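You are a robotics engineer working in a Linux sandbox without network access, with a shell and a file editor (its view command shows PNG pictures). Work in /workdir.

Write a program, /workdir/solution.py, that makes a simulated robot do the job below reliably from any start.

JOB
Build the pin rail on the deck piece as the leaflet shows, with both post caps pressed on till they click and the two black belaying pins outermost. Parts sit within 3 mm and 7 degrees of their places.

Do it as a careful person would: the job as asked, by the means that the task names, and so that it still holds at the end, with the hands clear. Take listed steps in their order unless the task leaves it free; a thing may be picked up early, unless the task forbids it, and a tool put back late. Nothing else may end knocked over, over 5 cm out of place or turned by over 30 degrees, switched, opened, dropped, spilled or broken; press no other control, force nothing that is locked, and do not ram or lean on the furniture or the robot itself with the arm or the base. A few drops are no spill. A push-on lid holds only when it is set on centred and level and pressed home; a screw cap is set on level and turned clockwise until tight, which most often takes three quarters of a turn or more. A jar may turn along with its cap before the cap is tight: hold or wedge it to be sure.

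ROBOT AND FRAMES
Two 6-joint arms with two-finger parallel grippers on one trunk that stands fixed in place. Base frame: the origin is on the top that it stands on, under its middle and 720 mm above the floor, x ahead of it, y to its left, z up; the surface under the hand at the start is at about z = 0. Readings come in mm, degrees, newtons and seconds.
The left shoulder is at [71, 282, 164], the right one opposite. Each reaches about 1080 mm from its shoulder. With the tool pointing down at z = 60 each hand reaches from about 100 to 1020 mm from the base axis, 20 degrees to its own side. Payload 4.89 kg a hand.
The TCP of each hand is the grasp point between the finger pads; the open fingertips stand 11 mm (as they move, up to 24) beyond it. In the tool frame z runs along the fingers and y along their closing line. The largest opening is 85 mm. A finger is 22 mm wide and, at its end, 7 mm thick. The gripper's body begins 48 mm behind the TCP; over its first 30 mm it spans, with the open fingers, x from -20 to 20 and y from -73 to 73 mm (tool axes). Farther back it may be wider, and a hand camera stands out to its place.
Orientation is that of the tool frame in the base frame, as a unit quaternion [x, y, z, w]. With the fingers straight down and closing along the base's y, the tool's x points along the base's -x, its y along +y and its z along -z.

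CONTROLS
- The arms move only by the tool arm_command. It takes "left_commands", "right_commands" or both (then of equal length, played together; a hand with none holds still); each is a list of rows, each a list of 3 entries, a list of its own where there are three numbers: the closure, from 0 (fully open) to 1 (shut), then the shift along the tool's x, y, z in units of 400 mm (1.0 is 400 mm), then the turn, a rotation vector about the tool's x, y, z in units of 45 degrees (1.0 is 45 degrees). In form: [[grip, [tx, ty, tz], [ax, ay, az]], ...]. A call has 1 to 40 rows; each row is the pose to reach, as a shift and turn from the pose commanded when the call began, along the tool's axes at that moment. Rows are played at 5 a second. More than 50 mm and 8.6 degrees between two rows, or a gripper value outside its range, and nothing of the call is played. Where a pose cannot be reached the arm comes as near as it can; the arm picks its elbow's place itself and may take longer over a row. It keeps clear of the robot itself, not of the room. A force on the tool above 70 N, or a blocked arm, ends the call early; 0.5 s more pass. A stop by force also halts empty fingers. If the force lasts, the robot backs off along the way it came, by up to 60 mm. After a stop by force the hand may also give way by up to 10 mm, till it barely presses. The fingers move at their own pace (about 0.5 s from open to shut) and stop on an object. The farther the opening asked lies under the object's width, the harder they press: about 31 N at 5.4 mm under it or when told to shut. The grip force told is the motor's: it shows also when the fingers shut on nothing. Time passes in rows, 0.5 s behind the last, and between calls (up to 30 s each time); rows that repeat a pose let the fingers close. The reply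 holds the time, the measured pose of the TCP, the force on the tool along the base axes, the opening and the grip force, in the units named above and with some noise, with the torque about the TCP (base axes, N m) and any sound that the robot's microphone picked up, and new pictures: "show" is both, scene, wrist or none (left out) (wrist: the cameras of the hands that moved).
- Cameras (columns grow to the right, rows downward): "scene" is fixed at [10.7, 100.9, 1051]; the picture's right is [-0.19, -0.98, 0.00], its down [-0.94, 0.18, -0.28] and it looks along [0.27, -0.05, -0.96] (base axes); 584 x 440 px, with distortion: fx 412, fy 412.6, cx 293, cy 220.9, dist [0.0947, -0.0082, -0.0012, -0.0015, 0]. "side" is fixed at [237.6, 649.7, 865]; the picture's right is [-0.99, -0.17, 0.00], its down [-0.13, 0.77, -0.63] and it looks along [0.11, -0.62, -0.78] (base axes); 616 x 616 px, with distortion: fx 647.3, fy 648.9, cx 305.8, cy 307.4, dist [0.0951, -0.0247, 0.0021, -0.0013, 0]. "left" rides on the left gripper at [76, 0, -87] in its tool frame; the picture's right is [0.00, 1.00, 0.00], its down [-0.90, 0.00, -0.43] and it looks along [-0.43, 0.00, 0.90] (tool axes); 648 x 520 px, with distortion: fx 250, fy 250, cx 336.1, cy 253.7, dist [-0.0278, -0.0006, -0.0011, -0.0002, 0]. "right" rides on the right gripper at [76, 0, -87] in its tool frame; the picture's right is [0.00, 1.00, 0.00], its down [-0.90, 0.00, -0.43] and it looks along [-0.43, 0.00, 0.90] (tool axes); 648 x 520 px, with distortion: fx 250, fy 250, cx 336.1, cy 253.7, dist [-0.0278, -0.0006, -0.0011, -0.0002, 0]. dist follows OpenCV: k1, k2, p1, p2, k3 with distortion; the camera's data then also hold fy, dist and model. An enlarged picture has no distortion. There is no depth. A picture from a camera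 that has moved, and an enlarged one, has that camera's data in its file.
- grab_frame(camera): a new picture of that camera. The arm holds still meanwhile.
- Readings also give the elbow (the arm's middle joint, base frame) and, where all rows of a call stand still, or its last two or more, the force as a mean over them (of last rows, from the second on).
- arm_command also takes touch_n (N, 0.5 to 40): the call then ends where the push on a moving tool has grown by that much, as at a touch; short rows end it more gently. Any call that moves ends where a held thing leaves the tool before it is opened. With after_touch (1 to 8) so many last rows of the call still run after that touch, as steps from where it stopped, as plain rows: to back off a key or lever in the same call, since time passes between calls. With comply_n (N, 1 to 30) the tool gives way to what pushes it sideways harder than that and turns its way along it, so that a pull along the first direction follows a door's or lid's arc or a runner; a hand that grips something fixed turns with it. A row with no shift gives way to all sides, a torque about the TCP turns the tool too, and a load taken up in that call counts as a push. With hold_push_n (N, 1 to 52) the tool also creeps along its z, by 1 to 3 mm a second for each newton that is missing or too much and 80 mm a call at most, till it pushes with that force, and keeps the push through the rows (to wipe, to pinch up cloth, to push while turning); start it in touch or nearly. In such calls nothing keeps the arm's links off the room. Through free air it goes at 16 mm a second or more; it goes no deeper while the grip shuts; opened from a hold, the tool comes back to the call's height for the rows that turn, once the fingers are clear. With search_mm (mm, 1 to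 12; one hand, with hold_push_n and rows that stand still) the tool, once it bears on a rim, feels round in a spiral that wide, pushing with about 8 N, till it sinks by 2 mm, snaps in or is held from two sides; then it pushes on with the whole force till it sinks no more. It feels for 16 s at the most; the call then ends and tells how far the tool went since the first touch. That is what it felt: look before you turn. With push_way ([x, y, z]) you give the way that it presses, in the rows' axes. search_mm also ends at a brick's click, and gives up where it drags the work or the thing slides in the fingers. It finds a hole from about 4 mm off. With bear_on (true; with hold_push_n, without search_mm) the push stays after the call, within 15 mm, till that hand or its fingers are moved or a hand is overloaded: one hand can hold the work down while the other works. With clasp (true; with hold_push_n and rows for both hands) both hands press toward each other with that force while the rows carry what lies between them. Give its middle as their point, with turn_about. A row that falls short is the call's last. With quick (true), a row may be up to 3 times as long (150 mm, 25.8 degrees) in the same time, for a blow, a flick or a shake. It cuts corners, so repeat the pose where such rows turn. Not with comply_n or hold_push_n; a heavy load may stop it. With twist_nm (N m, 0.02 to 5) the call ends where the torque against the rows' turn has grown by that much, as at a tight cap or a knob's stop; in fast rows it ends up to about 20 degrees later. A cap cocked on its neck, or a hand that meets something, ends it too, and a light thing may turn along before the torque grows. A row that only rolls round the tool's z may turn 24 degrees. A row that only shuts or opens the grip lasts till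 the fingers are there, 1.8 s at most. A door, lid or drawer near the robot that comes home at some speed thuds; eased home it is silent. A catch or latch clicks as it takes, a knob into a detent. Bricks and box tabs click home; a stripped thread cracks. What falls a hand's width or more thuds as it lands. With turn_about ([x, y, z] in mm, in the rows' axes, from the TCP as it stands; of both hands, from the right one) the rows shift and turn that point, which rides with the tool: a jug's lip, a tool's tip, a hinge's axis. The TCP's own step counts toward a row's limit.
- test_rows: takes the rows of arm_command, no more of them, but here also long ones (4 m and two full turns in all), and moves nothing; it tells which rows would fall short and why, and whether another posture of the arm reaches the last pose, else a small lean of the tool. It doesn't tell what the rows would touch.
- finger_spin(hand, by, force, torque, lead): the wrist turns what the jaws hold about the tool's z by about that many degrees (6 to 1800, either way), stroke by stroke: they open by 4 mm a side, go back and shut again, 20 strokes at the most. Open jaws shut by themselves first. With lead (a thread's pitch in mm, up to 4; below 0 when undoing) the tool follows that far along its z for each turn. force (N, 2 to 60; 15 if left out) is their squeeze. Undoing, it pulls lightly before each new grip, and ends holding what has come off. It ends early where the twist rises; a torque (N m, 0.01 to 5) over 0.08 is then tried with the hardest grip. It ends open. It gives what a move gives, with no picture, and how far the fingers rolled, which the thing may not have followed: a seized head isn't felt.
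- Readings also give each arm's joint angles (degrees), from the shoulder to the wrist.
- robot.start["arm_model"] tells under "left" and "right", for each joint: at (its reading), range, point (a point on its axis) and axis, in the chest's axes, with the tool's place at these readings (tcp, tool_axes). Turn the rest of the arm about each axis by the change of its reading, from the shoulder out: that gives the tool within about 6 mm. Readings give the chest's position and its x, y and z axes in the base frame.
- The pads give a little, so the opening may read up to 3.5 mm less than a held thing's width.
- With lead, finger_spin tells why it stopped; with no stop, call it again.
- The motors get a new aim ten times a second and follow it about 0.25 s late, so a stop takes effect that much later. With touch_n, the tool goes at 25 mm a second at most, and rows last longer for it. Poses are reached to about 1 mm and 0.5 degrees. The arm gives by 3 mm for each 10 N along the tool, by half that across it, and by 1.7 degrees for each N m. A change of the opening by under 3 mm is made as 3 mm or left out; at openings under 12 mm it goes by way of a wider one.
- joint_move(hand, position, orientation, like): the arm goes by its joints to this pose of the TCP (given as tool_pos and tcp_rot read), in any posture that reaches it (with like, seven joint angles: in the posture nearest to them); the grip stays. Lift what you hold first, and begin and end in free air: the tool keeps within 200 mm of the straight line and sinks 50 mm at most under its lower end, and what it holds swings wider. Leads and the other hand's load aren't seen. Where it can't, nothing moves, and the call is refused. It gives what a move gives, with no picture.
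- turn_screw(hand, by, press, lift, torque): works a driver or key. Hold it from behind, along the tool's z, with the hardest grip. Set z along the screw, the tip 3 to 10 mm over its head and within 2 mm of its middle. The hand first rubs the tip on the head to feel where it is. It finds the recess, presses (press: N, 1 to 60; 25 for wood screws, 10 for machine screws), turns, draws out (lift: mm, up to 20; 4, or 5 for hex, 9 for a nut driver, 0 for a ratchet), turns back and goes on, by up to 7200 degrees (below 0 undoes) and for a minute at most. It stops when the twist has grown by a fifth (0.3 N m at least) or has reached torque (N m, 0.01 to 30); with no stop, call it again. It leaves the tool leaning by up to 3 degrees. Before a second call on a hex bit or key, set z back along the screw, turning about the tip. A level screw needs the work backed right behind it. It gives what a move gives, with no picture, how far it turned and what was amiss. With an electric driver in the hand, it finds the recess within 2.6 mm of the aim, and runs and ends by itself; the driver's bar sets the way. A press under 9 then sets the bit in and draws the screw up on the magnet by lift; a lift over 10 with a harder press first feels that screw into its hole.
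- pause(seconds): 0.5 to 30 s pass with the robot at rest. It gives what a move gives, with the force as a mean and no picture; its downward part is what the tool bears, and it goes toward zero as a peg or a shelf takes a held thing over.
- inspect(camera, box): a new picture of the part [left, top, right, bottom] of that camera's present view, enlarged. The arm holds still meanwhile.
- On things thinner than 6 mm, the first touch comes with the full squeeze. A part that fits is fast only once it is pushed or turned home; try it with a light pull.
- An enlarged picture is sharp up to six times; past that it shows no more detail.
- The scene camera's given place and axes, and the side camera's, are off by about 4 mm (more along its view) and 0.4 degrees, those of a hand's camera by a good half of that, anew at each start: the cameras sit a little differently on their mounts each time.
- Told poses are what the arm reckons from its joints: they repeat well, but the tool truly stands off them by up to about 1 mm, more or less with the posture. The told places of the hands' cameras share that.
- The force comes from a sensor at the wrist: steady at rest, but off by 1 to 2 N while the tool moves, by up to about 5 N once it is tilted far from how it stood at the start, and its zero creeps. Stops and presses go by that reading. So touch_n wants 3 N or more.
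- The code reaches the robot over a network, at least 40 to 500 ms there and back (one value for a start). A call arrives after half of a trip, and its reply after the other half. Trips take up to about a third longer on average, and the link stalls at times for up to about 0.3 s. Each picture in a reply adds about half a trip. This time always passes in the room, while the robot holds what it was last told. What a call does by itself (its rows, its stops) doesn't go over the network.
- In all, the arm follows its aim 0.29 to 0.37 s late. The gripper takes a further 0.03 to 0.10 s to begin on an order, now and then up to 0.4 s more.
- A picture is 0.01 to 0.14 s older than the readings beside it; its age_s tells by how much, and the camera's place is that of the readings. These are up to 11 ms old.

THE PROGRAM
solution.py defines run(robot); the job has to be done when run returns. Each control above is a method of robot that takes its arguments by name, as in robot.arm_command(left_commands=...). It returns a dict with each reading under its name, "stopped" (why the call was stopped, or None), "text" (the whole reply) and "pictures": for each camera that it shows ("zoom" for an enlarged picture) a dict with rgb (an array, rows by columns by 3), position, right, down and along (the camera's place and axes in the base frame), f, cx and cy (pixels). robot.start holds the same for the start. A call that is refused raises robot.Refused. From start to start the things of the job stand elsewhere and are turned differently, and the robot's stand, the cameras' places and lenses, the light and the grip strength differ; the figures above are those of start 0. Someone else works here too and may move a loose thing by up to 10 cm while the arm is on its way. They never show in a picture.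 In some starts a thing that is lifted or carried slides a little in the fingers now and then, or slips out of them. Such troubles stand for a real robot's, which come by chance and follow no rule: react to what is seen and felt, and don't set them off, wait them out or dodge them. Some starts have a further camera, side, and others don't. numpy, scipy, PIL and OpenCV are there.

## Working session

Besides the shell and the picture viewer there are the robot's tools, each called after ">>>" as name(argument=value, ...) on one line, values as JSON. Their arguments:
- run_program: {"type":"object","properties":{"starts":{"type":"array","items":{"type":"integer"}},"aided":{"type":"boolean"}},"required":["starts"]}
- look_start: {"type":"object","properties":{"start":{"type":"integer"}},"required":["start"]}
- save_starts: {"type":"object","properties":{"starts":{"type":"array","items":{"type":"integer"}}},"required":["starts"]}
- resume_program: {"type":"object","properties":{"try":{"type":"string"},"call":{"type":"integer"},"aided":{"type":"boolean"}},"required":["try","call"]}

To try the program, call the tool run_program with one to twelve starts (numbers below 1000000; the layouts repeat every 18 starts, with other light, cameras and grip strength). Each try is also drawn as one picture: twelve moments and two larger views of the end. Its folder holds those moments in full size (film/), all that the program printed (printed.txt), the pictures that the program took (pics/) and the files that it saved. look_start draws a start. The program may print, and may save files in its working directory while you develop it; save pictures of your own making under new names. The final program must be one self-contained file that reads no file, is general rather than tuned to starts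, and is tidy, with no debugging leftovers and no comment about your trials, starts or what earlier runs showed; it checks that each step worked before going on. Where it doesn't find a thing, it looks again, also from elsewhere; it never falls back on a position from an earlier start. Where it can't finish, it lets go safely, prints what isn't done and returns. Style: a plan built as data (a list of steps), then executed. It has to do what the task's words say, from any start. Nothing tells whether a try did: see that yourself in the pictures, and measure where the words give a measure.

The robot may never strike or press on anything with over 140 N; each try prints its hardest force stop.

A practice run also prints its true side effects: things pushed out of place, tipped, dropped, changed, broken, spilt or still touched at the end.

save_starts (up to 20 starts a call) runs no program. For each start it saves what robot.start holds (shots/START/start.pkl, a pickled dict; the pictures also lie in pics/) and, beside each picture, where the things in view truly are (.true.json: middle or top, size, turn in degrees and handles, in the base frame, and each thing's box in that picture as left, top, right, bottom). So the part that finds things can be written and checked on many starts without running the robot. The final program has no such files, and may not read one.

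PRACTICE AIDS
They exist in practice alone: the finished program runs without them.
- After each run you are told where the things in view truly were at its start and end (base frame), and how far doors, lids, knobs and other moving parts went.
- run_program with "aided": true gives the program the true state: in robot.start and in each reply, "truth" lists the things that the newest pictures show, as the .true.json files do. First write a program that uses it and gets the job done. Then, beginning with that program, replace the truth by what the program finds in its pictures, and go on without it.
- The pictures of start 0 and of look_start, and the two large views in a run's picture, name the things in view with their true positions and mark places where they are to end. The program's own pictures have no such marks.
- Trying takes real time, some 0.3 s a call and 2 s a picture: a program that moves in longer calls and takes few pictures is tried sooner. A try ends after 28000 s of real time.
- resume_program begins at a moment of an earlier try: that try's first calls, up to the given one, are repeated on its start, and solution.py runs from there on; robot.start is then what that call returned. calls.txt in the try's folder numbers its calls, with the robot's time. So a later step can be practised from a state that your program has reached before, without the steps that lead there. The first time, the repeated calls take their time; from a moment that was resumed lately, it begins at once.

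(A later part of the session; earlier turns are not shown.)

```bash
cd /workdir && cat src/d_arm.py src/e_bench.py
```

```text
# ---------------------------------------------------------------- the arms

LEVELS = (160, 220, 285, 110, 70)


class Trouble(Exception):
    """A move or a check did not go as planned."""


class NoWay(Trouble):
    """A move can't be made from here; nothing has gone wrong yet."""


def stride(start, goal):
    """The length of a move, with a turn counted as the shift that takes as long."""
    return max(np.divide(apart(start, goal), (1, 0.15)))


def line(start, goal, pace=40.0):
    """The poses of the rows that lead straight to a goal, at most pace mm apart."""
    count = int(stride(start, goal) / pace) + 1
    return [between(start, goal, (k + 1) / count) for k in range(count)]


def lean_of(pose):
    return angle(pose[:3, 2], -UP)


def lean_cost(lean):
    return lean / 15 + (lean / 45) ** 2


def hand_fits(pose, gap, margin, things):
    plates, rest = (Body([solid], pose) for solid in gripper(gap))
    return not any(body.meets(thing, margin + more)
                   for body, more in ((plates, 0), (rest, 1.5)) for thing in things)


class Linkage:
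    """Where an arm's links are for a pose of its tool."""

    def __init__(self, start, name, pose):
        model = start["arm_model"][name]
        chest = shift(*start["chest position"])
        chest[:3, :3] = np.transpose(start["chest axes"])
        self.pivots = carry(chest, model["point"])
        self.axes = unit(np.array(model["axis"])) @ chest[:3, :3].T
        self.limits = 0.98 * np.transpose(model["range"])
        self.first_joints, self.first_pose = np.array(model["at"]), pose

    def forward(self, joints):
        """The tool's pose, and a point and the axis of each joint."""
        pose, pivots, axes = np.eye(4), [], []
        for pivot, axis, change in zip(self.pivots, self.axes, joints - self.first_joints):
            pivots.append(carry(pose, pivot))
            axes.append(pose[:3, :3] @ axis)
            pose = pose @ shift(*pivot) @ turn(*axis * change) @ shift(*-pivot)
        return pose @ self.first_pose, np.array(pivots), np.array(axes)

    def solve(self, pose):
        """The joint angles that reach a pose with the elbow up, or None."""
        joints = self.first_joints.copy()
        for _ in range(30):
            tool, pivots, axes = self.forward(joints)
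            error = np.r_[(pose[:3, 3] - tool[:3, 3]) / 8, turn_of(pose @ inv(tool))]
            if norm(error) < 0.01:
                joints[6] = (joints[6] + 180) % 360 - 180
                inside = (joints >= self.limits[0]) & (joints <= self.limits[1])
                return joints if inside.all() and joints[3] > 20 and 25 < joints[5] < 155 else None
            rates = np.hstack([np.radians(np.cross(axes, tool[:3, 3] - pivots)) / 8, axes])
            step = rates @ np.linalg.solve(rates.T @ rates + 1e-3 * np.eye(6), error)
            joints += step * min(1, 25 / abs(step[:6]).max())
        return None

    def bones(self, joints):
        """The corners of the line along the links, from the foot to the flange."""
        tool, pivots, _ = self.forward(joints)
        across = unit(pivots[1] - pivots[0])
        elbow = pivots[3] + across * dot(pivots[1] - pivots[3], across)
        return np.array([pivots[0] * (1, 1, 0), *pivots[:2], elbow, *pivots[3:],
                         carry(tool, (0, 0, -190))])

    def balls(self, joints):
        """The middles of balls that cover the links, eight to each bone."""
        bones = self.bones(joints)
        return np.concatenate(np.linspace(bones[:-1], bones[1:], 8, axis=1))

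    def bodies(self, joints, pose, gap):
        """The links and the hand as things that are in the way."""
        bones = self.bones(joints)
        ball = np.vstack([circle(40, z, 6) for z in (-40, 40)] + [circle(58, 0, 6)])
        links = Solid([swept(ball, pair) for pair in zip(bones, bones[1:])], None, 500)
        return [Body([links]), Body(gripper(gap), pose)]

    def fits(self, pose, gap, margin, things):
        """Whether the hand and the links keep clear of things, and of the arm's own foot."""
        joints = self.solve(pose) if hand_fits(pose, gap, margin, things) else None
        if joints is None:
            return False
        balls = self.balls(joints)
        pairs = [(Body(gripper(gap), pose), balls[:16])] + [(thing, balls[8:]) for thing in things]
        return all(body.distance(near, LINK_RADIUS).min() >= LINK_RADIUS for body, near in pairs)

    def sweep(self, start, goal, pace):
        """The poses of the rows that turn the joints evenly from one pose to another, if any."""
        ends = self.solve(start), self.solve(goal)
        if ends[0] is None or ends[1] is None:
            return []
        poses = [self.forward(joints)[0] for joints in np.linspace(*ends, 9)]
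        count = int(8 * max(map(stride, poses, poses[1:])) / pace) + 2
        return [self.forward(joints)[0] for joints in np.linspace(*ends, count)]

    def strain(self, pose):
        """How awkward a pose is: leant, turned, too near or far, or on the other arm's side."""
        foot = self.pivots[0, :2]
        return (lean_cost(lean_of(pose)) + angle(pose[:3, 1], DOWN[:3, 1]) / 120
                + abs(norm(pose[:2, 3] - foot) - 520) / 300
                + max(0, -np.sign(foot[1]) * pose[1, 3] - 60) / 100)


class Passage:
    """The free ways among things for a hand with a gap, and with a load at a pose in it."""

    def __init__(self, linkage, things, gap, load=None):
        self.linkage, self.things, self.gap, self.load = linkage, things, gap, load
        self.corners = np.vstack([Body(gripper(0)).corners] + ([load.extent] if load else []))
        self.levels, self.pace = (sorted(LEVELS), 20) if load else (LEVELS, 40)

    def allows(self, poses, margin):
        for pose in poses:
            if not self.linkage.fits(pose, self.gap, margin, self.things):
                return False
            if self.load:
                load = self.load.at(pose @ self.load.pose)
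                balls = self.linkage.balls(self.linkage.solve(pose))
                if (load.distance(balls, LINK_RADIUS).min() < LINK_RADIUS
                        or any(load.meets(thing, margin) for thing in self.things)):
                    return False
        return True

    def climbs(self, pose):
        """The ways up to each level that has one: straight, or first back along the tool."""
        for level in self.levels:
            for back in (0, 40, 80):
                bend = pose @ shift(z=-back)
                top = raised(bend, max(0, level - carry(bend, self.corners)[:, 2].min()))
                poses = line(pose, bend, 0.75 * self.pace) + line(bend, top, 0.75 * self.pace)
                if self.allows([each for each in poses if stride(pose, each) > 5], -1):
                    yield poses
                    break

    def routes(self, start, goal):
        """The ways that go up, across and down; a load goes as low as it can, and slowly."""
        ups, downs = list(self.climbs(start)), list(self.climbs(goal))
        pairs = [(ups[min(k, len(ups) - 1)], downs[min(k, len(downs) - 1)])
                 for k in range(max(len(ups), len(downs))) if ups and downs]
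        x, y = (start + goal)[:2, 3] / 2
        detours = [[], [shift(x, y, 320) @ DOWN], [shift(380, y / 2, 360) @ DOWN]]
        for margin, detour, (up, down) in product((10, 3), detours, pairs):
            stops = [up[-1], *detour, down[-1]]
            legs = [self.linkage.sweep(*ends, self.pace) for ends in zip(stops, stops[1:])]
            if all(legs) and self.allows(sum(legs, [])[1:-1], margin):
                yield up + sum(legs, []) + down[::-1]


class Arm:
    """An arm with its hand and its camera, and what it holds."""

    def __init__(self, robot, name):
        self.robot, self.name = robot, name
        self.read(robot.start)
        self.linkage = Linkage(robot.start, name, self.pose)
        self.aim, self.opening = self.pose, OPEN
        self.load = self.hold = None
        self.clicks = 0
        self.frame = robot.start["pictures"][name]
        self.camera = inv(self.pose) @ camera_pose(self.frame)
        self.mount, self.tan = np.eye(4), None

    def call(self, control, **arguments):
        try:
            return control(**arguments)
        except self.robot.Refused as refusal:
            raise Trouble(f"the robot refused: {refusal}") from refusal

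    def read(self, reply):
        self.pose = shift(*reply[f"{self.name}_tool_pos"])
        self.pose[:3, :3] = Rotation.from_quat(reply[f"{self.name}_tcp_rot"]).as_matrix()
        self.gap = reply[f"{self.name}_finger_gap"]
        self.joints = np.array(reply[f"{self.name}_joint angles"])

    def bodies(self):
        return self.linkage.bodies(self.joints, self.pose, max(round(self.gap) - 2, 0))

    def rows(self, poses):
        """The command for poses; its turns run on past a half turn."""
        rows, turned = [], np.zeros(3)
        for step in (inv(self.aim) @ pose for pose in poses):
            ways = turn_of(step) - np.outer((0, 360), unit(turn_of(step)))
            turned = ways[norm(ways - turned, axis=1).argmin()]
            rows.append([1 - self.opening / OPEN, (step[:3, 3] / 400).tolist(),
                         (turned / 45).tolist()])
        return {f"{self.name}_commands": rows}

    # Finding ways

    def can_follow(self, poses):
        """Whether the robot says that it can take the tool through poses."""
        some = poses[::-(len(poses) // 30 + 1)][::-1]
        return "fall short" not in self.call(self.robot.test_rows, **self.rows(some))["text"]

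    def reaches(self, *poses):
        """Whether the robot says that it can come down on these poses in turn."""
        start, goal = (raised(pose, max(0, 220 - pose[2, 3])) for pose in (self.pose, poses[0]))
        way = self.linkage.sweep(start, goal, 150)
        return bool(way) and self.can_follow(way + list(poses))

    def passage(self, things):
        if self.load:
            return Passage(self.linkage, things, round(self.gap), self.load.at(self.hold))
        return Passage(self.linkage, things, self.opening)

    # Moving

    def reckon_aim(self, poses, touched):
        """Works out the pose that the robot now aims at, since the next rows count from it."""
        aims = poses[-1:]
        if touched:
            aims = [aim for ends in zip([self.aim] + poses, poses) for aim in line(*ends, 0.5)]
        aim = min(aims, key=lambda aim: norm((aim - self.pose)[:3, 3]))
        self.aim = between(aim, self.pose, 0.4 if max(apart(aim, self.pose)) < 1.5 else 1)

    def play(self, poses, **options):
        """Moves through poses and tells if it touched; without options it has to arrive."""
        length = 40 if options else 26
        for first in range(0, len(poses), length):
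            piece = poses[first:first + length]
            reply = self.call(self.robot.arm_command, **self.rows(piece), **options)
            touched = bool(options and reply["stopped"])
            self.read(reply)
            self.reckon_aim(piece, touched)
            self.clicks += "snap" in str(reply.get("heard"))
            if self.load:
                self.load.pose = self.pose @ self.hold
                if self.gap < 2.5 or "left the" in (reply["stopped"] or ""):
                    raise Trouble(f"the {self.load.kind.name} slipped out of the fingers")
            if touched:
                return True
            if not options and (reply["stopped"] or apart(self.pose, piece[-1])[0] > 25):
                raise Trouble(f"the {self.name} arm did not arrive ({reply['stopped']})")
        return False

    def move(self, goal, pace=40.0, **options):
        return self.play(line(self.aim, goal, pace) + [goal], **options)

    def go(self, goal, things):
        """Moves to a goal by a way that is free of things and of the robot itself."""
        routes = self.passage(things).routes(self.aim, goal)
        route = next(filter(self.can_follow, islice(routes, 8)), None)
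        if route is None:
            raise NoWay(f"the {self.name} hand finds no free way")
        self.play(route + [goal])

    def settle(self, goal, points):
        """Moves until points that ride with the hand are within 0.4 mm of their goals."""
        points = carry(inv(self.pose), points)
        for _ in range(3):
            self.play(line(self.aim, raised(goal, 3), 10) + [goal] * 2)
            if abs(carry(self.pose, points) - carry(goal, points))[:, :2].max() < 0.4:
                return

    def grip(self, opening):
        self.opening = opening
        self.play([self.aim] * 3)

    def picture(self, points):
        """An enlarged picture that takes in these points."""
        seen = carry(inv(self.pose @ self.camera @ self.mount), points)
        rays = np.clip(seen / np.maximum(seen[:, 2:], 1), (-2, -2, 1), (2, 2, 1))
        pixels = cv2.projectPoints(rays, np.zeros(3), np.zeros(3), lens_matrix(self.frame),
                                   np.asarray(self.frame.get("dist", np.zeros(5)), float))[0][:, 0]
        size = np.array(self.frame["rgb"].shape[1::-1])
        low, high = np.clip([pixels.min(0), pixels.max(0)], 0, size)
        half = size * np.clip(((high - low) / size).max(), 1 / 6, 0.9) / 2
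        middle = np.clip((low + high) / 2, half, size - half)
        window = np.r_[middle - half, middle + half].astype(int).tolist()
        picture = self.call(self.robot.inspect, camera=self.name, box=window)["pictures"]["zoom"]
        self.pose = camera_pose(picture) @ inv(self.camera)
        return picture


# ---------------------------------------------------------------- the bench

# Ways to look at a spot: the tilt of the sight, its angle to the tool, and its least length.
SIGHTS = ((16, 8, 260), (32, 8, 260), (55, 8, 320), (55, 28, 320))
# Rounds of looks for missing parts, as spots from the board's middle.
SEARCH = 2 * [[(-10, -140), (-10, 140)]] + [[(60, 400), (-170, 170), (-170, -170), (60, -400)]]


def cheapest_first(options):
    return [option[1:] for option in sorted(options, key=lambda option: option[0])]


def middle_of(points):
    return (points.min(0) + points.max(0)) / 2


class Bench:
    """What is known of the things on the bench, and how the hands get about among them."""

    def __init__(self, robot):
        self.robot = robot
        self.arms = [Arm(robot, "right"), Arm(robot, "left")]
        self.board, self.deck, self.leaflet = Body(BOARD), Body(DECK), Body(LEAFLET)
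        self.fixtures = [self.board, self.deck, self.leaflet, Body(TRUNK)]
        self.kit, self.room, self.parts, self.hints, self.looks = [], [], [], [], []
        self.waiting = {}

    # Getting about

    def obstacles(self, arm, part=None, as_they_stand=False):
        """All that an arm must keep clear of; plans count on the other arm waiting aside."""
        things = self.room + self.fixtures + self.parts
        for other in self.arms:
            if other is not arm:
                things += other.bodies() if as_they_stand or other.load else self.waiting[other]
        return [thing for thing in things if thing is not part]

    def waiting_place(self, arm):
        x = min(self.leaflet.pose[0, 3] - 20, 540)
        return shift(x, 470 if arm.name == "left" else -325, 370) @ DOWN

    def park(self, arm):
        if apart(arm.pose, self.waiting_place(arm))[0] > 15:
            arm.go(self.waiting_place(arm), self.obstacles(arm, arm.load, as_they_stand=True))

    def take_turn(self, arm):
        """One arm moves at a time, while the other waits aside or holds its load still."""
        for other in self.arms:
            if other is not arm and not other.load:
                self.park(other)
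        return arm

    def travel(self, arm, goal, opening):
        self.arm = self.take_turn(arm)
        arm.opening = opening
        arm.go(goal, self.obstacles(arm, arm.load, as_they_stand=True))

    def effort(self, arm, pose):
        return arm.linkage.strain(pose) + 0.6 * (arm is not self.arm)

    # Looking

    def look(self, arm, points):
        picture = arm.picture(points)
        hands = [body for each in self.arms for body in each.bodies()]
        view = View(picture, arm.mount, arm.tan, self.fixtures + self.parts + hands)
        self.looks.append((middle_of(points), view.eye))
        return view

    def staleness(self, spot, eye):
        """How much a sight is like earlier ones of the same spot, above all the last."""
        eyes = [other for seen, other in self.looks[::-1] if norm(seen - spot) < 60]
        return sum((1.5 if age else 8) * max(0, 1 - angle(other - spot, eye - spot) / 50)
                   for age, other in enumerate(eyes))

    def vantages(self, points, arms, part):
        """Arms and their poses for a fresh view of points, or of a part there, the best first."""
        spot = middle_of(points)
        radius = norm(points - spot, axis=1).max()
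        probes = part.points[::25] if part else spot + np.vstack([circle(8, 5, 8), circle(25, 5, 8)])
        blockers = self.fixtures + [other for other in self.parts if other is not part]
        blockers += [body for arm in self.arms if arm.load for body in arm.bodies()]
        options = []
        for (tilt, gaze, length), bearing in product(SIGHTS, range(0, 360, 30)):
            sight = carry(turn(z=bearing) @ turn(y=-tilt), -UP)
            eye = spot - max(length, 1.9 * radius) * sight
            hidden = np.any([blocker.hides(eye, probes) for blocker in blockers], 0)
            cost = 8 * hidden.mean() + self.staleness(spot, eye)
            for arm, yaw in product(arms, range(0, 360, 45)):
                pose = turn(z=yaw) @ DOWN
                pose = swing(carry(pose @ turn(y=-gaze), UP), sight) @ pose
                pose = shift(*eye - carry(pose, arm.camera[:3, 3])) @ pose
                options.append((cost + self.effort(arm, pose), arm, pose, eye))
        things = {arm: self.obstacles(arm) for arm in arms}
        for arm, pose, eye in cheapest_first(options):
            if arm.linkage.fits(pose, OPEN, 12, things[arm]):
                balls, ray = arm.linkage.balls(arm.linkage.solve(pose)), np.linspace(eye, spot, 12)
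                if norm(balls[:, None] - ray, axis=2).min() > LINK_RADIUS + 15:
                    yield arm, pose

    def face(self, points, arms, part=None):
        """Takes one of these arms to where its camera sees points, and returns it."""
        for arm, pose in islice(self.vantages(points, arms, part), 30):
            if self.take_turn(arm).reaches(pose):
                with suppress(NoWay):
                    self.travel(arm, pose, OPEN)
                    return arm
        raise NoWay("no hand can look there")

    def view_of(self, points, part=None):
        free = [arm for arm in self.arms if not arm.load]
        return self.look(self.face(points, free, part), points)

    # Finding the fixtures

    def find_fixtures(self, picture):
        """Finds the board, the deck and the leaflet roughly, in a fixed camera's picture."""
        view, both = View(picture), [self.board, self.deck]
        rough, results = find_board(view), []
        for yaw in (0, 180):
            self.board.pose = rough @ turn(z=yaw)
            self.deck.pose = self.board.pose @ DECK_ON_BOARD
            view.read_tan(self.deck)
            free = dict.fromkeys(both, Freedom(rough, 10, 10, 0.1, 0.1, 0.1, 3))
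            sureness = fit([(view, body) for body in both], free, (15, 10, 5, 2))
            results.append((sureness, self.board.pose))
        sureness, self.board.pose = max(results, key=lambda result: result[0])
        self.deck.pose = self.board.pose @ DECK_ON_BOARD
        contrast, self.leaflet.pose = find_leaflet(view, self.board)
        return sureness > 0.65 and contrast > 0.07

    def calibrate(self, arm):
        """Finds the deck, and from it and the open fingers how a camera sits on its hand."""
        for _ in range(4):
            points = carry(self.deck.pose, box((-70, 70), (-145, 145), (0,)))
            self.face(points, [arm])
            arm.grip(OPEN)
            far = self.look(arm, swept(points, square(20, 0)))
            near = self.look(arm, carry(arm.pose, box((-18, 18), (-52, 52), (-24, 18))))
            near.tan, near.blockers = far.read_tan(self.deck), []
            fingers = Body(pads(arm.gap), arm.pose)
            together = [self.board, self.deck, self.leaflet]
            free = dict.fromkeys(together, Freedom(self.deck.pose, 15, 15, 0.01, 0.001, 0.001, 2))
            fit([(far, self.deck)], free, (25, 15, 8, 4))
            free.update(dict.fromkeys((far, near), Freedom(near.pose, 3, 3, 3, 0.25, 0.25, 0.25)))
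            if fit([(far, self.deck), (near, fingers)], free, (6,) + WIDE) > 0.75:
                arm.mount, arm.tan = inv(arm.pose @ arm.camera) @ near.pose, far.tan
                self.looks.clear()
                return
        raise Trouble(f"the {arm.name} camera does not make out the deck and its own fingers")

    def begin(self, kit):
        """Finds the fixtures, drawing the hands back if they are in the way, and the parts."""
        reach = np.vstack([arm.linkage.balls(arm.joints) for arm in self.arms])
        cameras = [name for name in ("scene", "side") if name in self.robot.start["pictures"]]
        for attempt, camera in enumerate(cameras * 3):
            if self.find_fixtures(self.robot.grab_frame(camera=camera)["pictures"][camera]):
                break
            for arm, y in zip(self.arms, (-310, 400)):
                arm.move(raised(arm.pose, 370 - arm.pose[2, 3]))
                arm.move(shift(460 - 10 * attempt, y, 370) @ DOWN)
        else:
            raise Trouble("the board and the leaflet are not to be seen")
        self.kit = kit
        self.room = room(max(self.leaflet.extent[:, 0].max(), reach[:, 0].max() + 75),
                         min(RIGHT_WALL, reach[:, 1].min() - LINK_RADIUS - 10))
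        for arm in self.arms:
            place = self.waiting_place(arm)
            self.waiting[arm] = arm.linkage.bodies(arm.linkage.solve(place), place, OPEN)
        for arm in self.arms:
            self.calibrate(arm)
        self.survey()

    # Finding the parts

    def holders(self, kind):
        return [holder.at(self.board.pose @ holder.pose) for holder in kind.holders]

    def is_astray(self, part):
        return all(apart(part.pose, holder.pose)[0] > 5 for holder in self.holders(part.kind))

    def missing(self):
        """The kinds of which fewer parts are known than the kit has."""
        kinds = {kind.name: kind for kind in self.kit}.values()
        return [kind for kind in kinds if sum(part.kind is kind for part in self.parts)
                < sum(each is kind for each in self.kit)]

    def rest(self, part):
        """Corrects a small error in a loose part's height, so that it lies on what is under it."""
        lifts = np.arange(-4, 6, 0.25)
        supports = [self.room[0], self.board, self.deck]
        free = [not any(part.at(raised(part.pose, lift)).meets(support, 0) for support in supports)
                for lift in lifts]
        if free[-1] and not free[0]:
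            part.pose = raised(part.pose, lifts[free.index(True)])

    def add(self, part, views):
        """Takes note of a part unless it is one that is known already, and tells if it did."""
        if not part or any(norm(part.centre - other.centre) < 8 for other in self.parts):
            return False
        self.rest(part)
        self.parts.append(part)
        for view in views:
            view.blockers.append(part)
        return True

    def forget(self, part):
        """Marks a part as one that has to be found again."""
        self.parts.remove(part)
        self.hints.append((part.kind, np.minimum(part.centre, (np.inf, np.inf, 30))))

    def check_holders(self, views):
        for view, kind in product(views, self.missing()):
            for holder in self.holders(kind):
                part = Body(kind.solids, holder.pose, kind)
                freedom = Freedom(part.pose, 1.5, 1.5, 0.3, 0.5, 0.5, 0.5)
                if filled([view], part) > 0.5 and match([view], part, freedom, FINE) > 0.7:
                    self.add(part, views)

    def examine(self, kind, spot):
        """Looks at a spot from two sides; returns the part of this kind that is there, or None."""
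        points = spot + circle(1.15 * Body(kind.solids).radius + 45, 0)
        with suppress(NoWay):
            first = self.view_of(points)
            if any(blobs(first, kind, spot[2])):
                return locate([first, self.view_of(points)], kind, spot)
        return None

    def search(self, spots):
        """Looks round these spots, and more closely at all that may be a missing part."""
        views = []
        for spot in spots:
            with suppress(NoWay):
                views.append(self.view_of(spot + circle(200, 0)))
        self.check_holders(views)
        for kind in self.missing():
            misses = []
            while any(each is kind for each in self.missing()) and len(misses) < 3:
                fresh = [blob for view in views for blob in blobs(view, kind)
                         if blob.likeness > -0.5 and blob.spot[0] > 0 and abs(blob.spot[1]) < 560
                         and all(norm(blob.spot - miss) > 30 for miss in misses)]
                if not fresh:
                    break
                spot = max(fresh, key=lambda blob: blob.likeness).spot
                if not self.add(self.examine(kind, spot), views):
                    misses.append(spot)

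    def survey(self):
        """Looks for the missing parts: where they were last seen, then in ever wider rounds."""
        rounds = [[spot] for _, spot in self.hints]
        rounds += [[self.board.pose[:3, 3] + (x, y, 0) for x, y in spots] for spots in SEARCH]
        self.hints.clear()
        for spots in rounds:
            if self.missing():
                self.search(spots)
```

```bash
cd /workdir && cat src/f_planner.py debug.py; cat lg.py offl.py fake.py ed.py | head -250
```

```text
# ---------------------------------------------------------------- choosing a move

HOVER = 20
LET_GO = 7
MOST_LEAN = 70
LEANS = range(-165, 180, 15)
# Where the fingertips' middle may be instead of right on a part: to the side, and how deep.
LIGHT_HOLDS = ((0, 3.5), (4, 7), (6, 5), (7.5, 3.5), (1.5, 3), (-1.5, 3), (-6, 3.5))

# grip: the tool's pose on the part     opening: the gap before     back: the way in and out
Grasp = namedtuple("Grasp", "arm part grip opening back")


def span(part, grip):
    """A part's width between the fingers."""
    return round(np.ptp(part.corners @ grip[:3, 1]))


def upward(pose):
    """The direction that leads up in the plane of a tool's finger plates."""
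    return unit(UP - pose[2, 1] * pose[:3, 1])


def grips(part, way, height):
    """The tool's poses on a part for one direction and height, the firmest first."""
    kind, downhill = part.kind, -np.sign((part.pose @ way)[2, 0])
    holds = [(0, kind.depth), (0, kind.depth / 2 + 1), *LIGHT_HOLDS]
    if kind is RAIL:
        holds += [(0, 1), (0, -1)]
    tip = fingertip(span(part, way))
    return [shift(z=height) @ way @ shift(-across * downhill, 0, depth - tip)
            for across, depth in holds]


class Seat:
    """Where a kind of part fits into a base, and how high over that it first touches."""

    most_tip = 0

    def __init__(self, kind, base, place, entry, most_lean=MOST_LEAN):
        self.kind, self.base, self.place = kind, base, place
        self.entry, self.most_lean = entry, most_lean
        self.twists = [turn(x=flip) @ turn(z=spin) for flip in kind.flips for spin in kind.spins]

    @property
    def pose(self):
        return self.base.pose @ self.place

    @property
    def part(self):
        return Body(self.kind.solids, self.pose, self.kind)

    @property
    def mouth(self):
        """Points round the mouth of the seat, for a picture to take in."""
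        return self.pose[:3, 3] + circle(38 if self.kind is POST else 25, self.entry)

    def ways(self):
        """The directions from which fingers may shut on the part, with heights and costs."""
        return [(turn(z=spin) @ turn(y=180 + lean), self.kind.grips, 0)
                for spin, lean in product(self.kind.spins, LEANS)]

    def least_lean(self, way):
        return max(0, min(lean_of(self.pose @ twist @ way) for twist in self.twists) - self.most_tip)

    def poses(self, grip):
        """The poses in which a part held by a grip may be let go here, each with its cost."""
        return [(self.pose @ twist, 0) for twist in self.twists
                if lean_of(self.pose @ twist @ grip) < self.most_lean + self.most_tip]


class Place(Seat):
    """A place in the open, into which a part falls when it is put down a little tipped."""

    def __init__(self, kind, base, place, most_tip):
        super().__init__(kind, base, place, entry=20)
        self.most_tip = most_tip

    def ways(self):
        low, high = self.part.ends[:, 2]
        heights = sorted(np.linspace(low + 7, high - 7, round((high - low) ** 0.5 / 1.7)),
                         key=lambda height: abs(height - self.kind.grips[0]))
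        spins = [turn(z=spin) for spin in range(0, 360, 15)]
        across = [(spin @ turn(y=180 + lean), heights, 0) for spin, lean in product(spins, LEANS)]
        return across + [(spin @ turn(x=side), [(low + high) / 2], 2)
                         for spin, side in product(spins, (90, -90)) if high - low < OPEN - 20]

    def poses(self, grip):
        part, results = self.part, []
        for (pose, _), share in product(super().poses(grip), (0, 1 / 3, 2 / 3, 1)):
            hand = pose @ grip
            tip = unit(np.cross(hand[:3, 2], -UP)) * share * min(self.most_tip, lean_of(hand))
            tipped = nudged(pose, shift(*part.centre), (0, 0, 0, *tip))
            fall = BOARD_TOP - carry(tipped, part.corners)[:, 2].min()
            if lean_of(tipped @ grip) < self.most_lean and fall < 30:
                results.append((raised(tipped, fall), fall / 3))
        return results


class Planner:
    """Chooses how to take hold of parts, with regard to where they are to go."""

    def __init__(self, bench):
        self.bench = bench
        self.tried = []

    def setbacks(self, pose):
        """How often the hand has already tried much the same pose."""
        return sum(distance < 40 and degrees < 20
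                   for distance, degrees in (apart(pose, other) for other in self.tried))

    # Where a part may go on its way

    def places(self, part, upright=False):
        """Places on the board where a part can lie or stand, the most open first."""
        bench = self.bench
        things = [thing for thing in bench.fixtures + bench.parts if thing not in (part, bench.board)]
        things += bench.holders(POST) + bench.holders(WOODEN_PIN)
        attitude = (np.eye(4) if upright else turn(y=90)) @ shift(*-part.middle)
        attitude = raised(attitude, -carry(attitude, part.corners)[:, 2].min())
        options = []
        for x, y, yaw in product((-85, -45, 0, 80), range(-220, 221, 55),
                                 (0,) if upright else range(0, 360, 45)):
            pose = shift(x, y) @ turn(z=yaw) @ attitude
            axis = carry(pose, np.linspace(*part.ends, 13))
            probes = carry(bench.board.pose, swept(axis, [(0, 0, 0), (0, 0, 80)]))
            space = min(thing.distance(probes, 70).min() for thing in things)
            if space > 25 and (abs(axis[:, :2]) < (115, 250)).all():
                options.append((-space, Place(part.kind, bench.board, pose, 21 if upright else 45)))
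        return [place for place, in cheapest_first(options)]

    def stands(self, part):
        """Where a part can be stood upright, to be taken again from above."""
        if part.kind is CAP:
            return self.places(part, upright=True)[:6]
        seats = [Seat(part.kind, holder, np.eye(4), holder.ends[1, 2])
                 for holder in self.bench.holders(part.kind)]
        others = [other for other in self.bench.parts if other is not part]
        return [seat for seat in seats if not any(seat.part.meets(other, 3) for other in others)]

    def handy_places(self, part, seat):
        """Places from which a part that lies there can be seated or stood upright."""
        def is_handy(place):
            pose, part.pose = part.pose, place.pose
            found = any(self.grasps([part], [seat])) or any(self.grasps([part], self.stands(part)))
            part.pose = pose
            return found

        return list(islice(filter(is_handy, self.places(part)[:40]), 12))

    # How it may be held

    def endings(self, arm, part, grip, goals):
        """Goals and a held part's poses there that leave room for the hand, the easiest first."""
        things, width = self.bench.obstacles(arm, part), span(part, grip)
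        options = [(cost + arm.linkage.strain(pose @ grip), goal, pose)
                   for goal in goals for pose, cost in goal.poses(grip)]
        for goal, pose in cheapest_first(options)[:40]:
            if all(arm.linkage.fits(raised(pose @ grip, height), width + more, 0.5, things)
                   for height, more in ((0, LET_GO), (0, 0), (goal.entry + HOVER, LET_GO))):
                yield goal, pose

    def reachable_endings(self, arm, part, grip, goals):
        for goal, pose in islice(self.endings(arm, part, grip, goals), 6):
            hand = pose @ grip
            if self.bench.take_turn(arm).reaches(raised(hand, goal.entry + HOVER), hand):
                yield goal, pose

    def grasp_by(self, arm, part, grip):
        """The grasp with which a hand can come to a grip and shut there, or None."""
        things, pose, width = self.bench.obstacles(arm, part), part.pose @ grip, span(part, grip)
        if (not arm.linkage.fits(pose, width, 0.7, things)
                or Body(gripper(width + 4), pose).meets(part, 1)):
            return None
        for back, more in product((upward(pose), -pose[:3, 2]), (20, 12, 7)):
            if all(arm.linkage.fits(shift(*far * back) @ pose, width + more, 0.7, things)
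                   for far in (0, 15, 35, 60)):
                return Grasp(arm, part, grip, width + more, back)
        return None

    def options(self, part, goal):
        """The arms and grips worth trying, each with its cost and the group that it is in."""
        for number, (way, heights, cost) in enumerate(goal.ways()):
            pose = part.pose @ way
            if (lean_of(pose) > MOST_LEAN or abs(pose[2, 1]) > 0.75
                    or (lean := goal.least_lean(way)) > goal.most_lean - 3):
                continue
            for (rank, height), arm in product(enumerate(heights), self.bench.arms):
                pose = part.pose @ shift(z=height) @ way
                total = (cost + lean_cost(lean) + self.bench.effort(arm, pose) + 0.3 * rank
                         + 2 * self.setbacks(pose))
                for lightness, grip in enumerate(grips(part, way, height)):
                    yield total + 0.25 * lightness, (arm, part, number, rank), grip

    def grasps(self, parts, goals):
        """Grasps that fit and that serve one of these like goals, the easiest first."""
        options = [option for part in parts if goals for option in self.options(part, goals[0])]
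        served = set()
        for group, grip in cheapest_first(options):
            grasp = group not in served and self.grasp_by(*group[:2], grip)
            if grasp and any(self.endings(*grasp[:3], goals)):
                served.add(group)
                yield grasp

    def stages(self, parts, seat):
        """Parts with goals for them: the seat itself, then stands, then handier places."""
        yield parts, [seat]
        for part in parts:
            yield [part], self.stands(part)
        for part in parts:
            yield [part], self.handy_places(part, seat)

    def goal_for(self, grasp, goals):
        """A goal to which the arm can take a part by a grasp, all the way, or None."""
        arm, part, grip, opening, back = grasp
        things, before = self.bench.obstacles(arm, part), shift(*60 * back) @ part.pose @ grip
        empty = Passage(arm.linkage, things, opening)
        loaded = Passage(arm.linkage, things, span(part, grip), part.at(inv(grip)))
        if (self.bench.take_turn(arm).reaches(before, part.pose @ grip)
                and any(empty.routes(arm.aim, before))):
            for goal, pose in self.reachable_endings(arm, part, grip, goals):
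                if any(loaded.routes(before, raised(pose @ grip, goal.entry + HOVER))):
                    return goal
        return None

    def next_move(self, parts, seat):
        """A grasp and a goal that bring a part nearer to a seat, or None; strays go first."""
        strays = [part for part in parts if self.bench.is_astray(part)]
        for group in (strays, [part for part in parts if part not in strays]):
            for some, goals in self.stages(group, seat):
                for grasp in self.grasps(some, goals):
                    if goal := self.goal_for(grasp, goals):
                        return grasp, goal
        return None




# ======== development only: logging, overlays, replies
import pickle as _pk, time as _time, traceback as _tb, sys as _sys
np.set_printoptions(precision=2, suppress=True, linewidth=200)
_LOG=[]; _REC=[]; _N=[0,0]; _TRUTH=[None]; _CLOCK=[0]; _OUT=['']; _SAMPLES=[]
def _log(*a): _LOG.append(f'[{_N[0]} {_CLOCK[0]:.0f}s] '+' '.join(str(x) for x in a))
def _P(p): return f'{p[:3,3].round(1)} z{p[:3,2].round(2)} x{p[:3,0].round(2)}'
class _Proxy:
    def __init__(s,r): s.r=r; s.start=dict(r.start); s.Refused=r.Refused; _REC.append(s.strip(s.start))
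    def strip(s,r):
        r=dict(r)
        if r.get('pictures'): r['pictures']={k:{**p,'rgb':None} for k,p in r['pictures'].items()}
        return r
    def __getattr__(s,n):
        def f(**k):
            try: r=getattr(s.r,n)(**k)
            except s.Refused as e: _N[0]+=1; _REC.append(str(e)); _log('REFUSED',n,e); raise
            _N[0]+=1; _REC.append(s.strip(r)); _CLOCK[0]=r.get('clock',_CLOCK[0])
            if r.get('truth'): _TRUTH[0]=r['truth']
            if n=='arm_command':
                h='left' if 'left_commands' in k else 'right'
                extra=[l for l in r['text'].splitlines() if not l.startswith(('left_','right_','clock','chest','left joints','right joints','stopped in','stops so far','hardest'))]
                _log('   cmd',h,len(k[h+'_commands']),{a:b for a,b in k.items() if 'commands' not in a} or '',r[h+'_tool_pos'],'F',r[h+'_force'],'gap',r[h+'_finger_gap'],*extra,(r['stopped'] or '')[:70])
            elif n=='test_rows' and 'every' not in r['text']: _log('   test',r['text'][:170])
            return r
        return f
def _overlay(view,bodies,tag):
    im=np.uint8(255*(np.clip(view.rgb,0,255)/255)**.75)[...,::-1].copy()
    for b in bodies:
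        for s in b.solids:
            if not s.colour: continue
            p,o,d=find_edges(view,b,s,0.5)
            if not len(p): continue
            for q,e,t in zip(view.pixels(p),d,2.5*np.hypot(.12,.5*view.grain(p))):
                cv2.circle(im,(int(q[0]*16),int(q[1]*16)),16,(0,255,0) if abs(e)<t else (255,0,255),-1,cv2.LINE_AA,4)
    _N[1]+=1; cv2.putText(im,f'{view.n} {tag}',(5,20),0,.6,(0,255,255),2); cv2.imwrite(f'{_OUT[0]}o{_N[1]:03d}_{view.n}_{tag.split()[0]}.jpg',im)
    _SAMPLES.append((view.n,tag,view.pose,view.tan,[(b.kind.name if b.kind else b.solids[0].colour,b.pose) for b in bodies],view.hand,view.state))
def _wrap(owner,name,after):
    old=owner[name] if isinstance(owner,dict) else getattr(owner,name)
    def new(*a,**k):
        t=_time.process_time(); r=old(*a,**k); after(r,_time.process_time()-t,*a,**k); return r
    owner.__setitem__(name,new) if isinstance(owner,dict) else setattr(owner,name,new)
_Q=[0,0]
def _true(part):
    c=[np.array(t['centre']) for t in _TRUTH[0] or [] if 'centre' in t]
    return 'err '+str(min((part.centre-x for x in c),key=norm).round(1)) if c else ''
def _look(v,t,b,arm,pts): v.n=_N[0]; v.hand=(arm.pose,arm.gap); v.state=([x.pose for x in b.fixtures],[(p.kind.name,p.pose) for p in b.parts]); b.views=getattr(b,'views',[])[-3:]+[v]
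_wrap(Bench,'look',_look)
_wrap(globals(),'fit',lambda r,t,*a:_Q.__setitem__(0,r))
_wrap(globals(),'match',lambda r,t,*a:_Q.__setitem__(1,r))
def _cal(r,t,b,arm):
    _log('calibrated',arm.name,f'{_Q[0]:.2f}',arm.mount[:3,3],turn_of(arm.mount),'deck',b.deck.pose[:3,3],turn_of(b.deck.pose),'leaflet',b.leaflet.pose[:2,3],arm.tan)
    _overlay(b.views[-2],[b.deck],'caldeck'); _overlay(b.views[-1],[Body(pads(arm.gap),arm.pose)],'calpads')
_wrap(Bench,'calibrate',_cal)
def _hold(r,t,b,views):
    _log('holders',[p.kind.name for p in b.parts])
    for v in views:
        _overlay(v,b.parts,'survey')
        for k in b.missing(): _log('  blobs',v.n,k.name,[(round(float(x.likeness),2),x.spot[:2].round().tolist()) for x in blobs(v,k)])
_wrap(Bench,'check_holders',_hold)
_wrap(Bench,'face',lambda r,t,b,pts,*a:_log('face',r.name,f'{t:.1f}s',middle_of(pts).round(),'from',(r.pose@r.camera)[:3,3].round(),'lean',round(lean_of(r.pose))))
def _loc(r,t,views,kind,near):
    q=match(views,r.at(r.pose),Freedom(r.pose,.1,.1,.1,.1,.1,.1),FINE) if r else 0
    _log('locate',kind.name,near.round(),f'{t:.1f}s',r and f'{r.centre.round(1)} {_P(r.pose)} q {q:.2f} fill {filled(views,r):.2f} {_true(r)}')
    for v in views: _overlay(v,[r] if r else [],f'locate {kind.name} {q:.2f}')
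_wrap(globals(),'locate',_loc)
def _trk(r,t,vs,b,f,*ranges):
    name=b.kind.name if b.kind else 'deck'; tag=('held' if len(vs)==1 else 'held2') if ranges else 'track'; h=inv(vs[0].hand[0])@b.pose
    _log(tag,name,f'{t:.1f}s q {r:.2f} fill {filled(vs,b):.2f}',b.centre.round(1),_true(b),'inhand',h[:3,3],np.degrees(h[:3,2]))
    for v in vs: _overlay(v,[b],f'{tag} {name} {r:.2f}')
_wrap(globals(),'track',_trk)
_fit=fit
def fit(sights,free,*a):
    fr=_sys._getframe(1); v=sights[0][0]; before=v.pose; r=_fit(sights,free,*a)
    if fr.f_code.co_name=='sight':
        f=list(free.values())[0]; C=inv(f.frame)@before@inv(v.pose)@f.frame; first=f.spread[0]>1
        _log('sight' if first else '  rim',f'q {r:.2f}',C[:3,3],turn_of(C))
        if first: _overlay(v,[b for _,b in sights],f'sight {r:.2f}')
    return r
def _mf(r,t,part,seat):
    who=_sys._getframe(2).f_code.co_name
    if who in('measure','shows_at','lower'): _log('misfit',who,part.kind.name,np.round(r,2),f'q {_Q[1]:.2f}')
    if who=='shows_at': _overlay(_sys._getframe(2).f_locals['view'],[part],f'seated {part.kind.name} {_Q[1]:.2f}')
_wrap(globals(),'misfit',_mf)
def _G(r): return f'{r.arm.name} tool {_P(r.part.pose@r.grip)} grip {_P(r.grip)} {span(r.part,r.grip)} {r.opening} back {r.back}'
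_wrap(Planner,'next_move',lambda r,t,s,parts,seat:_log('MOVE',seat.kind.name,f'{t:.1f}s',r and ('SEAT' if r[1] is seat else type(r[1]).__name__+' '+_P(r[1].pose))+' '+_G(r[0])))
_wrap(Builder,'hover',lambda r,t,s,arm,goals:_log('hover',f'{t:.1f}s',_P(arm.pose),'lean',round(lean_of(arm.pose))))
_print=print
def print(*a):
    _log('>>>',*a)
    if not str(a[0]).startswith('Done'): _print(*a)
_run=run
def run(robot):
    t=_time.process_time()
    try: _run(_Proxy(robot))
    except BaseException: _log(_tb.format_exc()); _print(_tb.format_exc()[-900:])
    finally:
        _log('cpu',_time.process_time()-t)
        open(_OUT[0]+'log.txt','w').write('\n'.join(_LOG)+'\n'); _pk.dump(_SAMPLES,open(_OUT[0]+'samples.pkl','wb'))
        if not _OUT[0]:
            for r in _REC:
                if isinstance(r,dict):
                    for p in (r.get('pictures') or {}).values(): p['rgb']=None
            _pk.dump(_REC,open('replies.pkl','wb'))
"""lg.py run a b : log lines of calls a..b ; lg.py run moves : truth changes"""
import sys,re,pickle,numpy as np
run='runs/'+sys.argv[1]
if sys.argv[2]=='moves':
    R=pickle.load(open(run+'/replies.pkl','rb')); known=[]
    a,b=(int(sys.argv[3]),int(sys.argv[4])) if len(sys.argv)>3 else (1,1e9)
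    for n,r in enumerate(R):
        if not isinstance(r,dict): continue
        for t in r.get('truth') or []:
            if 'centre' not in t: continue
            c=np.array(t['centre'])
            if not any(k==t['name'] and np.linalg.norm(c-p)<2.5 for k,p in known):
                known.append((t['name'],c))
                if a<=n<=b: print(n,round(r.get('clock',0)),t['name'],c,'yaw',t['yaw'],'tilt',t['tilt'])
else:
    a,b=int(sys.argv[2]),int(sys.argv[3]); k=0
    for l in open(run+'/log.txt'):
        m=re.match(r'\[(\d+) ',l)
        if m and a<=int(m[1])<=b and (len(sys.argv)<5 or re.search(sys.argv[4],l)):
            print(re.sub(r' +',' ',l.rstrip())[:210]); k+=1
            if k>120: break
"""offline access to the views that a dev run logged"""
import pickle, json, glob, numpy as np, cv2
from dev import *
def load_views(g,run,tags=None,calls=None):
    tans={}
    S=pickle.load(open(f'{run}/samples.pkl','rb')); R=pickle.load(open(f'{run}/replies.pkl','rb'))
    K={k.name:k for k in (g['POST'],g['RAIL'],g['CAP'],g['WOODEN_PIN'],g['BLACK_PIN'])}
    files=sorted(glob.glob(f'{run}/pics/*_zoom.png'),key=lambda f:int(f.split('/')[-1].split('_')[0]))
    files=dict(zip([n for n,r in enumerate(R) if n and isinstance(r,dict) and 'zoom' in (r.get('pictures') or {})],files))
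    for n,tag,pose,pal,bodies,hand,state in S:
        if tags and tag!='caldeck' and not any(tag.startswith(t) for t in tags): continue
        if calls and tag!='caldeck' and n not in calls: continue
        pic=dict(R[n]['pictures']['zoom']); pic['rgb']=cv2.imread(files[n])[...,::-1]
        fx=[g['Body'](s,p) for s,p in zip((g['BOARD'],g['DECK'],g['LEAFLET'],g['TRUNK']),state[0])]
        parts=[g['Body'](K[k].solids,p,K[k]) for k,p in state[1]]
        v=g['View'](pic,tan=None,blockers=fx+parts+[g['Body'](g['gripper'](max(round(hand[1])-2,0)),hand[0])])
        v.pose=pose; v.n=n; v.tag=tag; v.hand=hand; v.fx=fx; v.parts=parts
        v.tan=pal if isinstance(pal,np.ndarray) else tans.get(tuple(pal[0]))
        if tag=='caldeck' and v.tan is None: tans[tuple(pal[0])]=v.read_tan(fx[1])
        if tags and not any(tag.startswith(t) for t in tags): continue
        v.truth=R[n].get('truth') or []
        v.bodies=[]
        for k,p in bodies:
            if k in K:
                b=g['Body'](K[k].solids,p,K[k])
                near=[q for q in parts if q.kind is b.kind and np.linalg.norm(q.centre-b.centre)<12]
                if near: b=near[0]; b.prior=b.pose; b.pose=p
                v.bodies.append(b)
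        yield v
"""dev only: kinematic stand-in for the robot, with seeing replaced by the truth, to exercise planner and routes"""
import sys, json, io, contextlib
from dev import *
g=load_src('abcdefg'); globals().update({k:v for k,v in g.items() if not k.startswith('__')})
np.set_printoptions(precision=1,suppress=True,linewidth=200)
KINDS={'bitt post':POST,'pin rail':RAIL,'post cap':CAP,'wooden belaying pin':WOODEN_PIN,'iron belaying pin':BLACK_PIN}
def P(p): return f'{p[:3,3].round()} z{p[:3,2].round(2)} y{p[:3,1].round(2)}'
class R:
    class Refused(Exception): pass
def play(s,poses,**o):
    for a,b in zip([s.aim]+poses,poses): assert apart(a,b)[0]<50 and apart(a,b)[1]<8.6,apart(a,b)
    s.pose=s.aim=poses[-1]; j=s.linkage.solve(s.pose); s.rowcount=getattr(s,'rowcount',0)+len(poses)
    if j is not None: s.joints=j
    if s.load: s.load.pose=s.pose@s.hold
    else: s.gap=s.opening
Arm.play=play; Arm.can_follow=lambda s,poses:True
def world(s):
    r=R(); r.start=pickle.load(open(f'/workdir/shots/{s}/start.pkl','rb'))
    T={(t['name'],tuple(t['centre'])):t for f in glob.glob(f'/workdir/shots/{s}/pics/*.true.json') for t in json.load(open(f))['things'] if 'centre' in t}
    b=Bench(r); b.calibrate=lambda a:None; b.survey=lambda:None
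    def ff(pic):
        post=max((t for t in T.values() if t['name']=='bitt post'),key=lambda t:t['centre'][1]); l=[t for t in T.values() if 'leaflet' in t['name']][0]
        board=[t for t in T.values() if 'board' in t['name']]
        c=board[0]['centre'][:2] if board else np.array(post['centre'][:2])-(50,230)
        b.board.pose=shift(*c,9); b.deck.pose=b.board.pose@DECK_ON_BOARD; b.leaflet.pose=shift(*l['centre'][:2])@turn(z=l['yaw']+90); return True
    b.find_fixtures=ff; r.grab_frame=lambda camera:r.start
    plan=make_plan(b.deck); b.begin([x.seat.kind for x in plan if x.action is Builder.mount])
    b.parts=[Body(POST.solids,h.pose,POST) for h in b.holders(POST)]+[Body(k.solids,h.pose,k) for h,k in zip(b.holders(WOODEN_PIN),[BLACK_PIN]+4*[WOODEN_PIN]+[BLACK_PIN])]
    for t in T.values():
        k=KINDS.get(t['name'])
        if k is RAIL or k is CAP:
            p=Body(k.solids,kind=k); best=[]
            for ax in ([(1,0),(-1,0),(0,1),(0,-1)]):
                p.pose=shift(*t['centre'])@turn(z=t['yaw'])@turn(*np.array(ax)*t['tilt'])@(turn(y=90) if k is RAIL else np.eye(4))@shift(*-p.middle)
                best.append((min(x.distance(p.points,3).min() for x in (b.room[0],b.board)),p.pose))
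            p.pose=max(best,key=lambda x:x[0])[1]; b.rest(p); b.parts.append(p)
    B=Builder(b); B.log=[]
    def look(arm,points): b.looks.append((middle_of(points),(arm.pose@arm.camera)[:3,3]))
    b.look=look; B.confirm=lambda a,p:None
    def pick(grasp):
        arm,part,grip,opening,back=grasp; B.planner.tried.append(part.pose@grip); pose=part.pose@grip
        B.log.append(f'{part.kind.name} {arm.name[0]} lean{lean_of(pose):.0f} low{Body(gripper(span(part,grip)),pose).extent[:,2].min()-part.centre[2]:.0f}')
        b.travel(arm,shift(*60*back)@pose,opening); arm.move(pose); arm.load,arm.hold,arm.gap,arm.opening=part,inv(grip),span(part,grip),0; arm.move(shift(*45*back)@pose)
    B.pick=pick
    def insert(arm,seat):
        part=arm.load; note=f'->{"seat" if seat.base is b.deck else "holder"} lean{lean_of(arm.pose):.0f}'
        if B.helper or (part.kind is not RAIL and lean_of(arm.pose)>10):
            points=np.vstack([swept(part.extent,box((-8,8),(-8,8),(0,10))),seat.mouth]); look(arm,points)
            try:
                b.view_of(points,part); e=b.looks[-1][1]; hid=np.any([x.hides(e,part.points[::25]) for x in arm.bodies()+b.fixtures+[q for q in b.parts if q is not part]],0).mean()
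                note+=f' help{angle(e-part.centre,b.looks[-2][1]-part.centre):.0f}/{hid:.1f}'
            except NoWay: note+=' NOHELP'
        _,pose=B.hover(arm,[seat]); arm.move(pose@inv(arm.hold)); B.log.append(note)
    B.insert=insert; B.helper=False
    def put_down(arm,depth):
        part=arm.load; arm.move(raised(arm.aim,BOARD_TOP-part.extent[:,2].min())); B.log.append(f'->place lean{lean_of(arm.pose):.0f} {(part.centre-b.board.pose[:3,3])[:2].round()}'); B.release(arm)
        z=part.pose[:3,2]; att=np.eye(4) if z[2]>.85 else turn(z=np.degrees(np.arctan2(z[1],z[0]))+np.random.randn()*4)@turn(y=90)
        part.pose=shift(*part.centre+np.random.randn(3)*2)@att@shift(*-part.middle); part.pose=raised(part.pose,BOARD_TOP+.1-part.extent[:,2].min()); see(part)
    def see(part):
        for _ in range(2): b.view_of(part.centre+circle(1.15*part.radius+45,0))
    B.put_down=put_down; B.see=see
    def seated(part,seat,*a): part.pose=seat.pose; return True
    B.is_seated=seated
    return b,B,plan
if __name__=='__main__':
    for s in map(int,sys.argv[2:]):
        t=time.time(); b,B,plan=world(s); B.helper=sys.argv[1]=='h'
        for a in b.arms: b.face(carry(b.deck.pose,box((-70,70),(-145,145),(0,))),[a])
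        for x,y in SEARCH[0]: b.view_of(b.board.pose[:3,3]+(x,y,0)+circle(200,0))
        for p in b.parts[8:]: B.see(p)
        for step in plan:
            t1=time.time()
            try: B.done[step.name]=step.action(B,step.seat); B.planner.tried.clear(); b.looks.clear()
            except Trouble as e:
                B.log.append(f'!!! {step.name}: {e}')
                if any(a.load for a in b.arms) or step.stage<3: break
            if time.time()-t1>8: B.log.append(f'({time.time()-t1:.0f}s)')
            B.log.append('|')
        print(s,f'{time.time()-t:.0f}s rows',sum(a.rowcount for a in b.arms),' '.join(B.log).replace(' lean0','').replace('wooden ','').replace('black ',''),flush=True)
def sub(path,*pairs):
    path='/workdir/'+path; s=open(path).read()
    for a,b in zip(pairs[::2],pairs[1::2]):
        assert s.count(a)==1,(s.count(a),a)
        s=s.replace(a,b)
    open(path,'w').write(s)
def span(path,a,b,new):
    """replaces from the start of a up to (not including) b"""
    path='/workdir/'+path; s=open(path).read(); assert s.count(a)==1,(s.count(a),a)
    i=s.index(a); j=s.index(b,i+1) if b else len(s)
    open(path,'w').write(s[:i]+new+s[j:])
```

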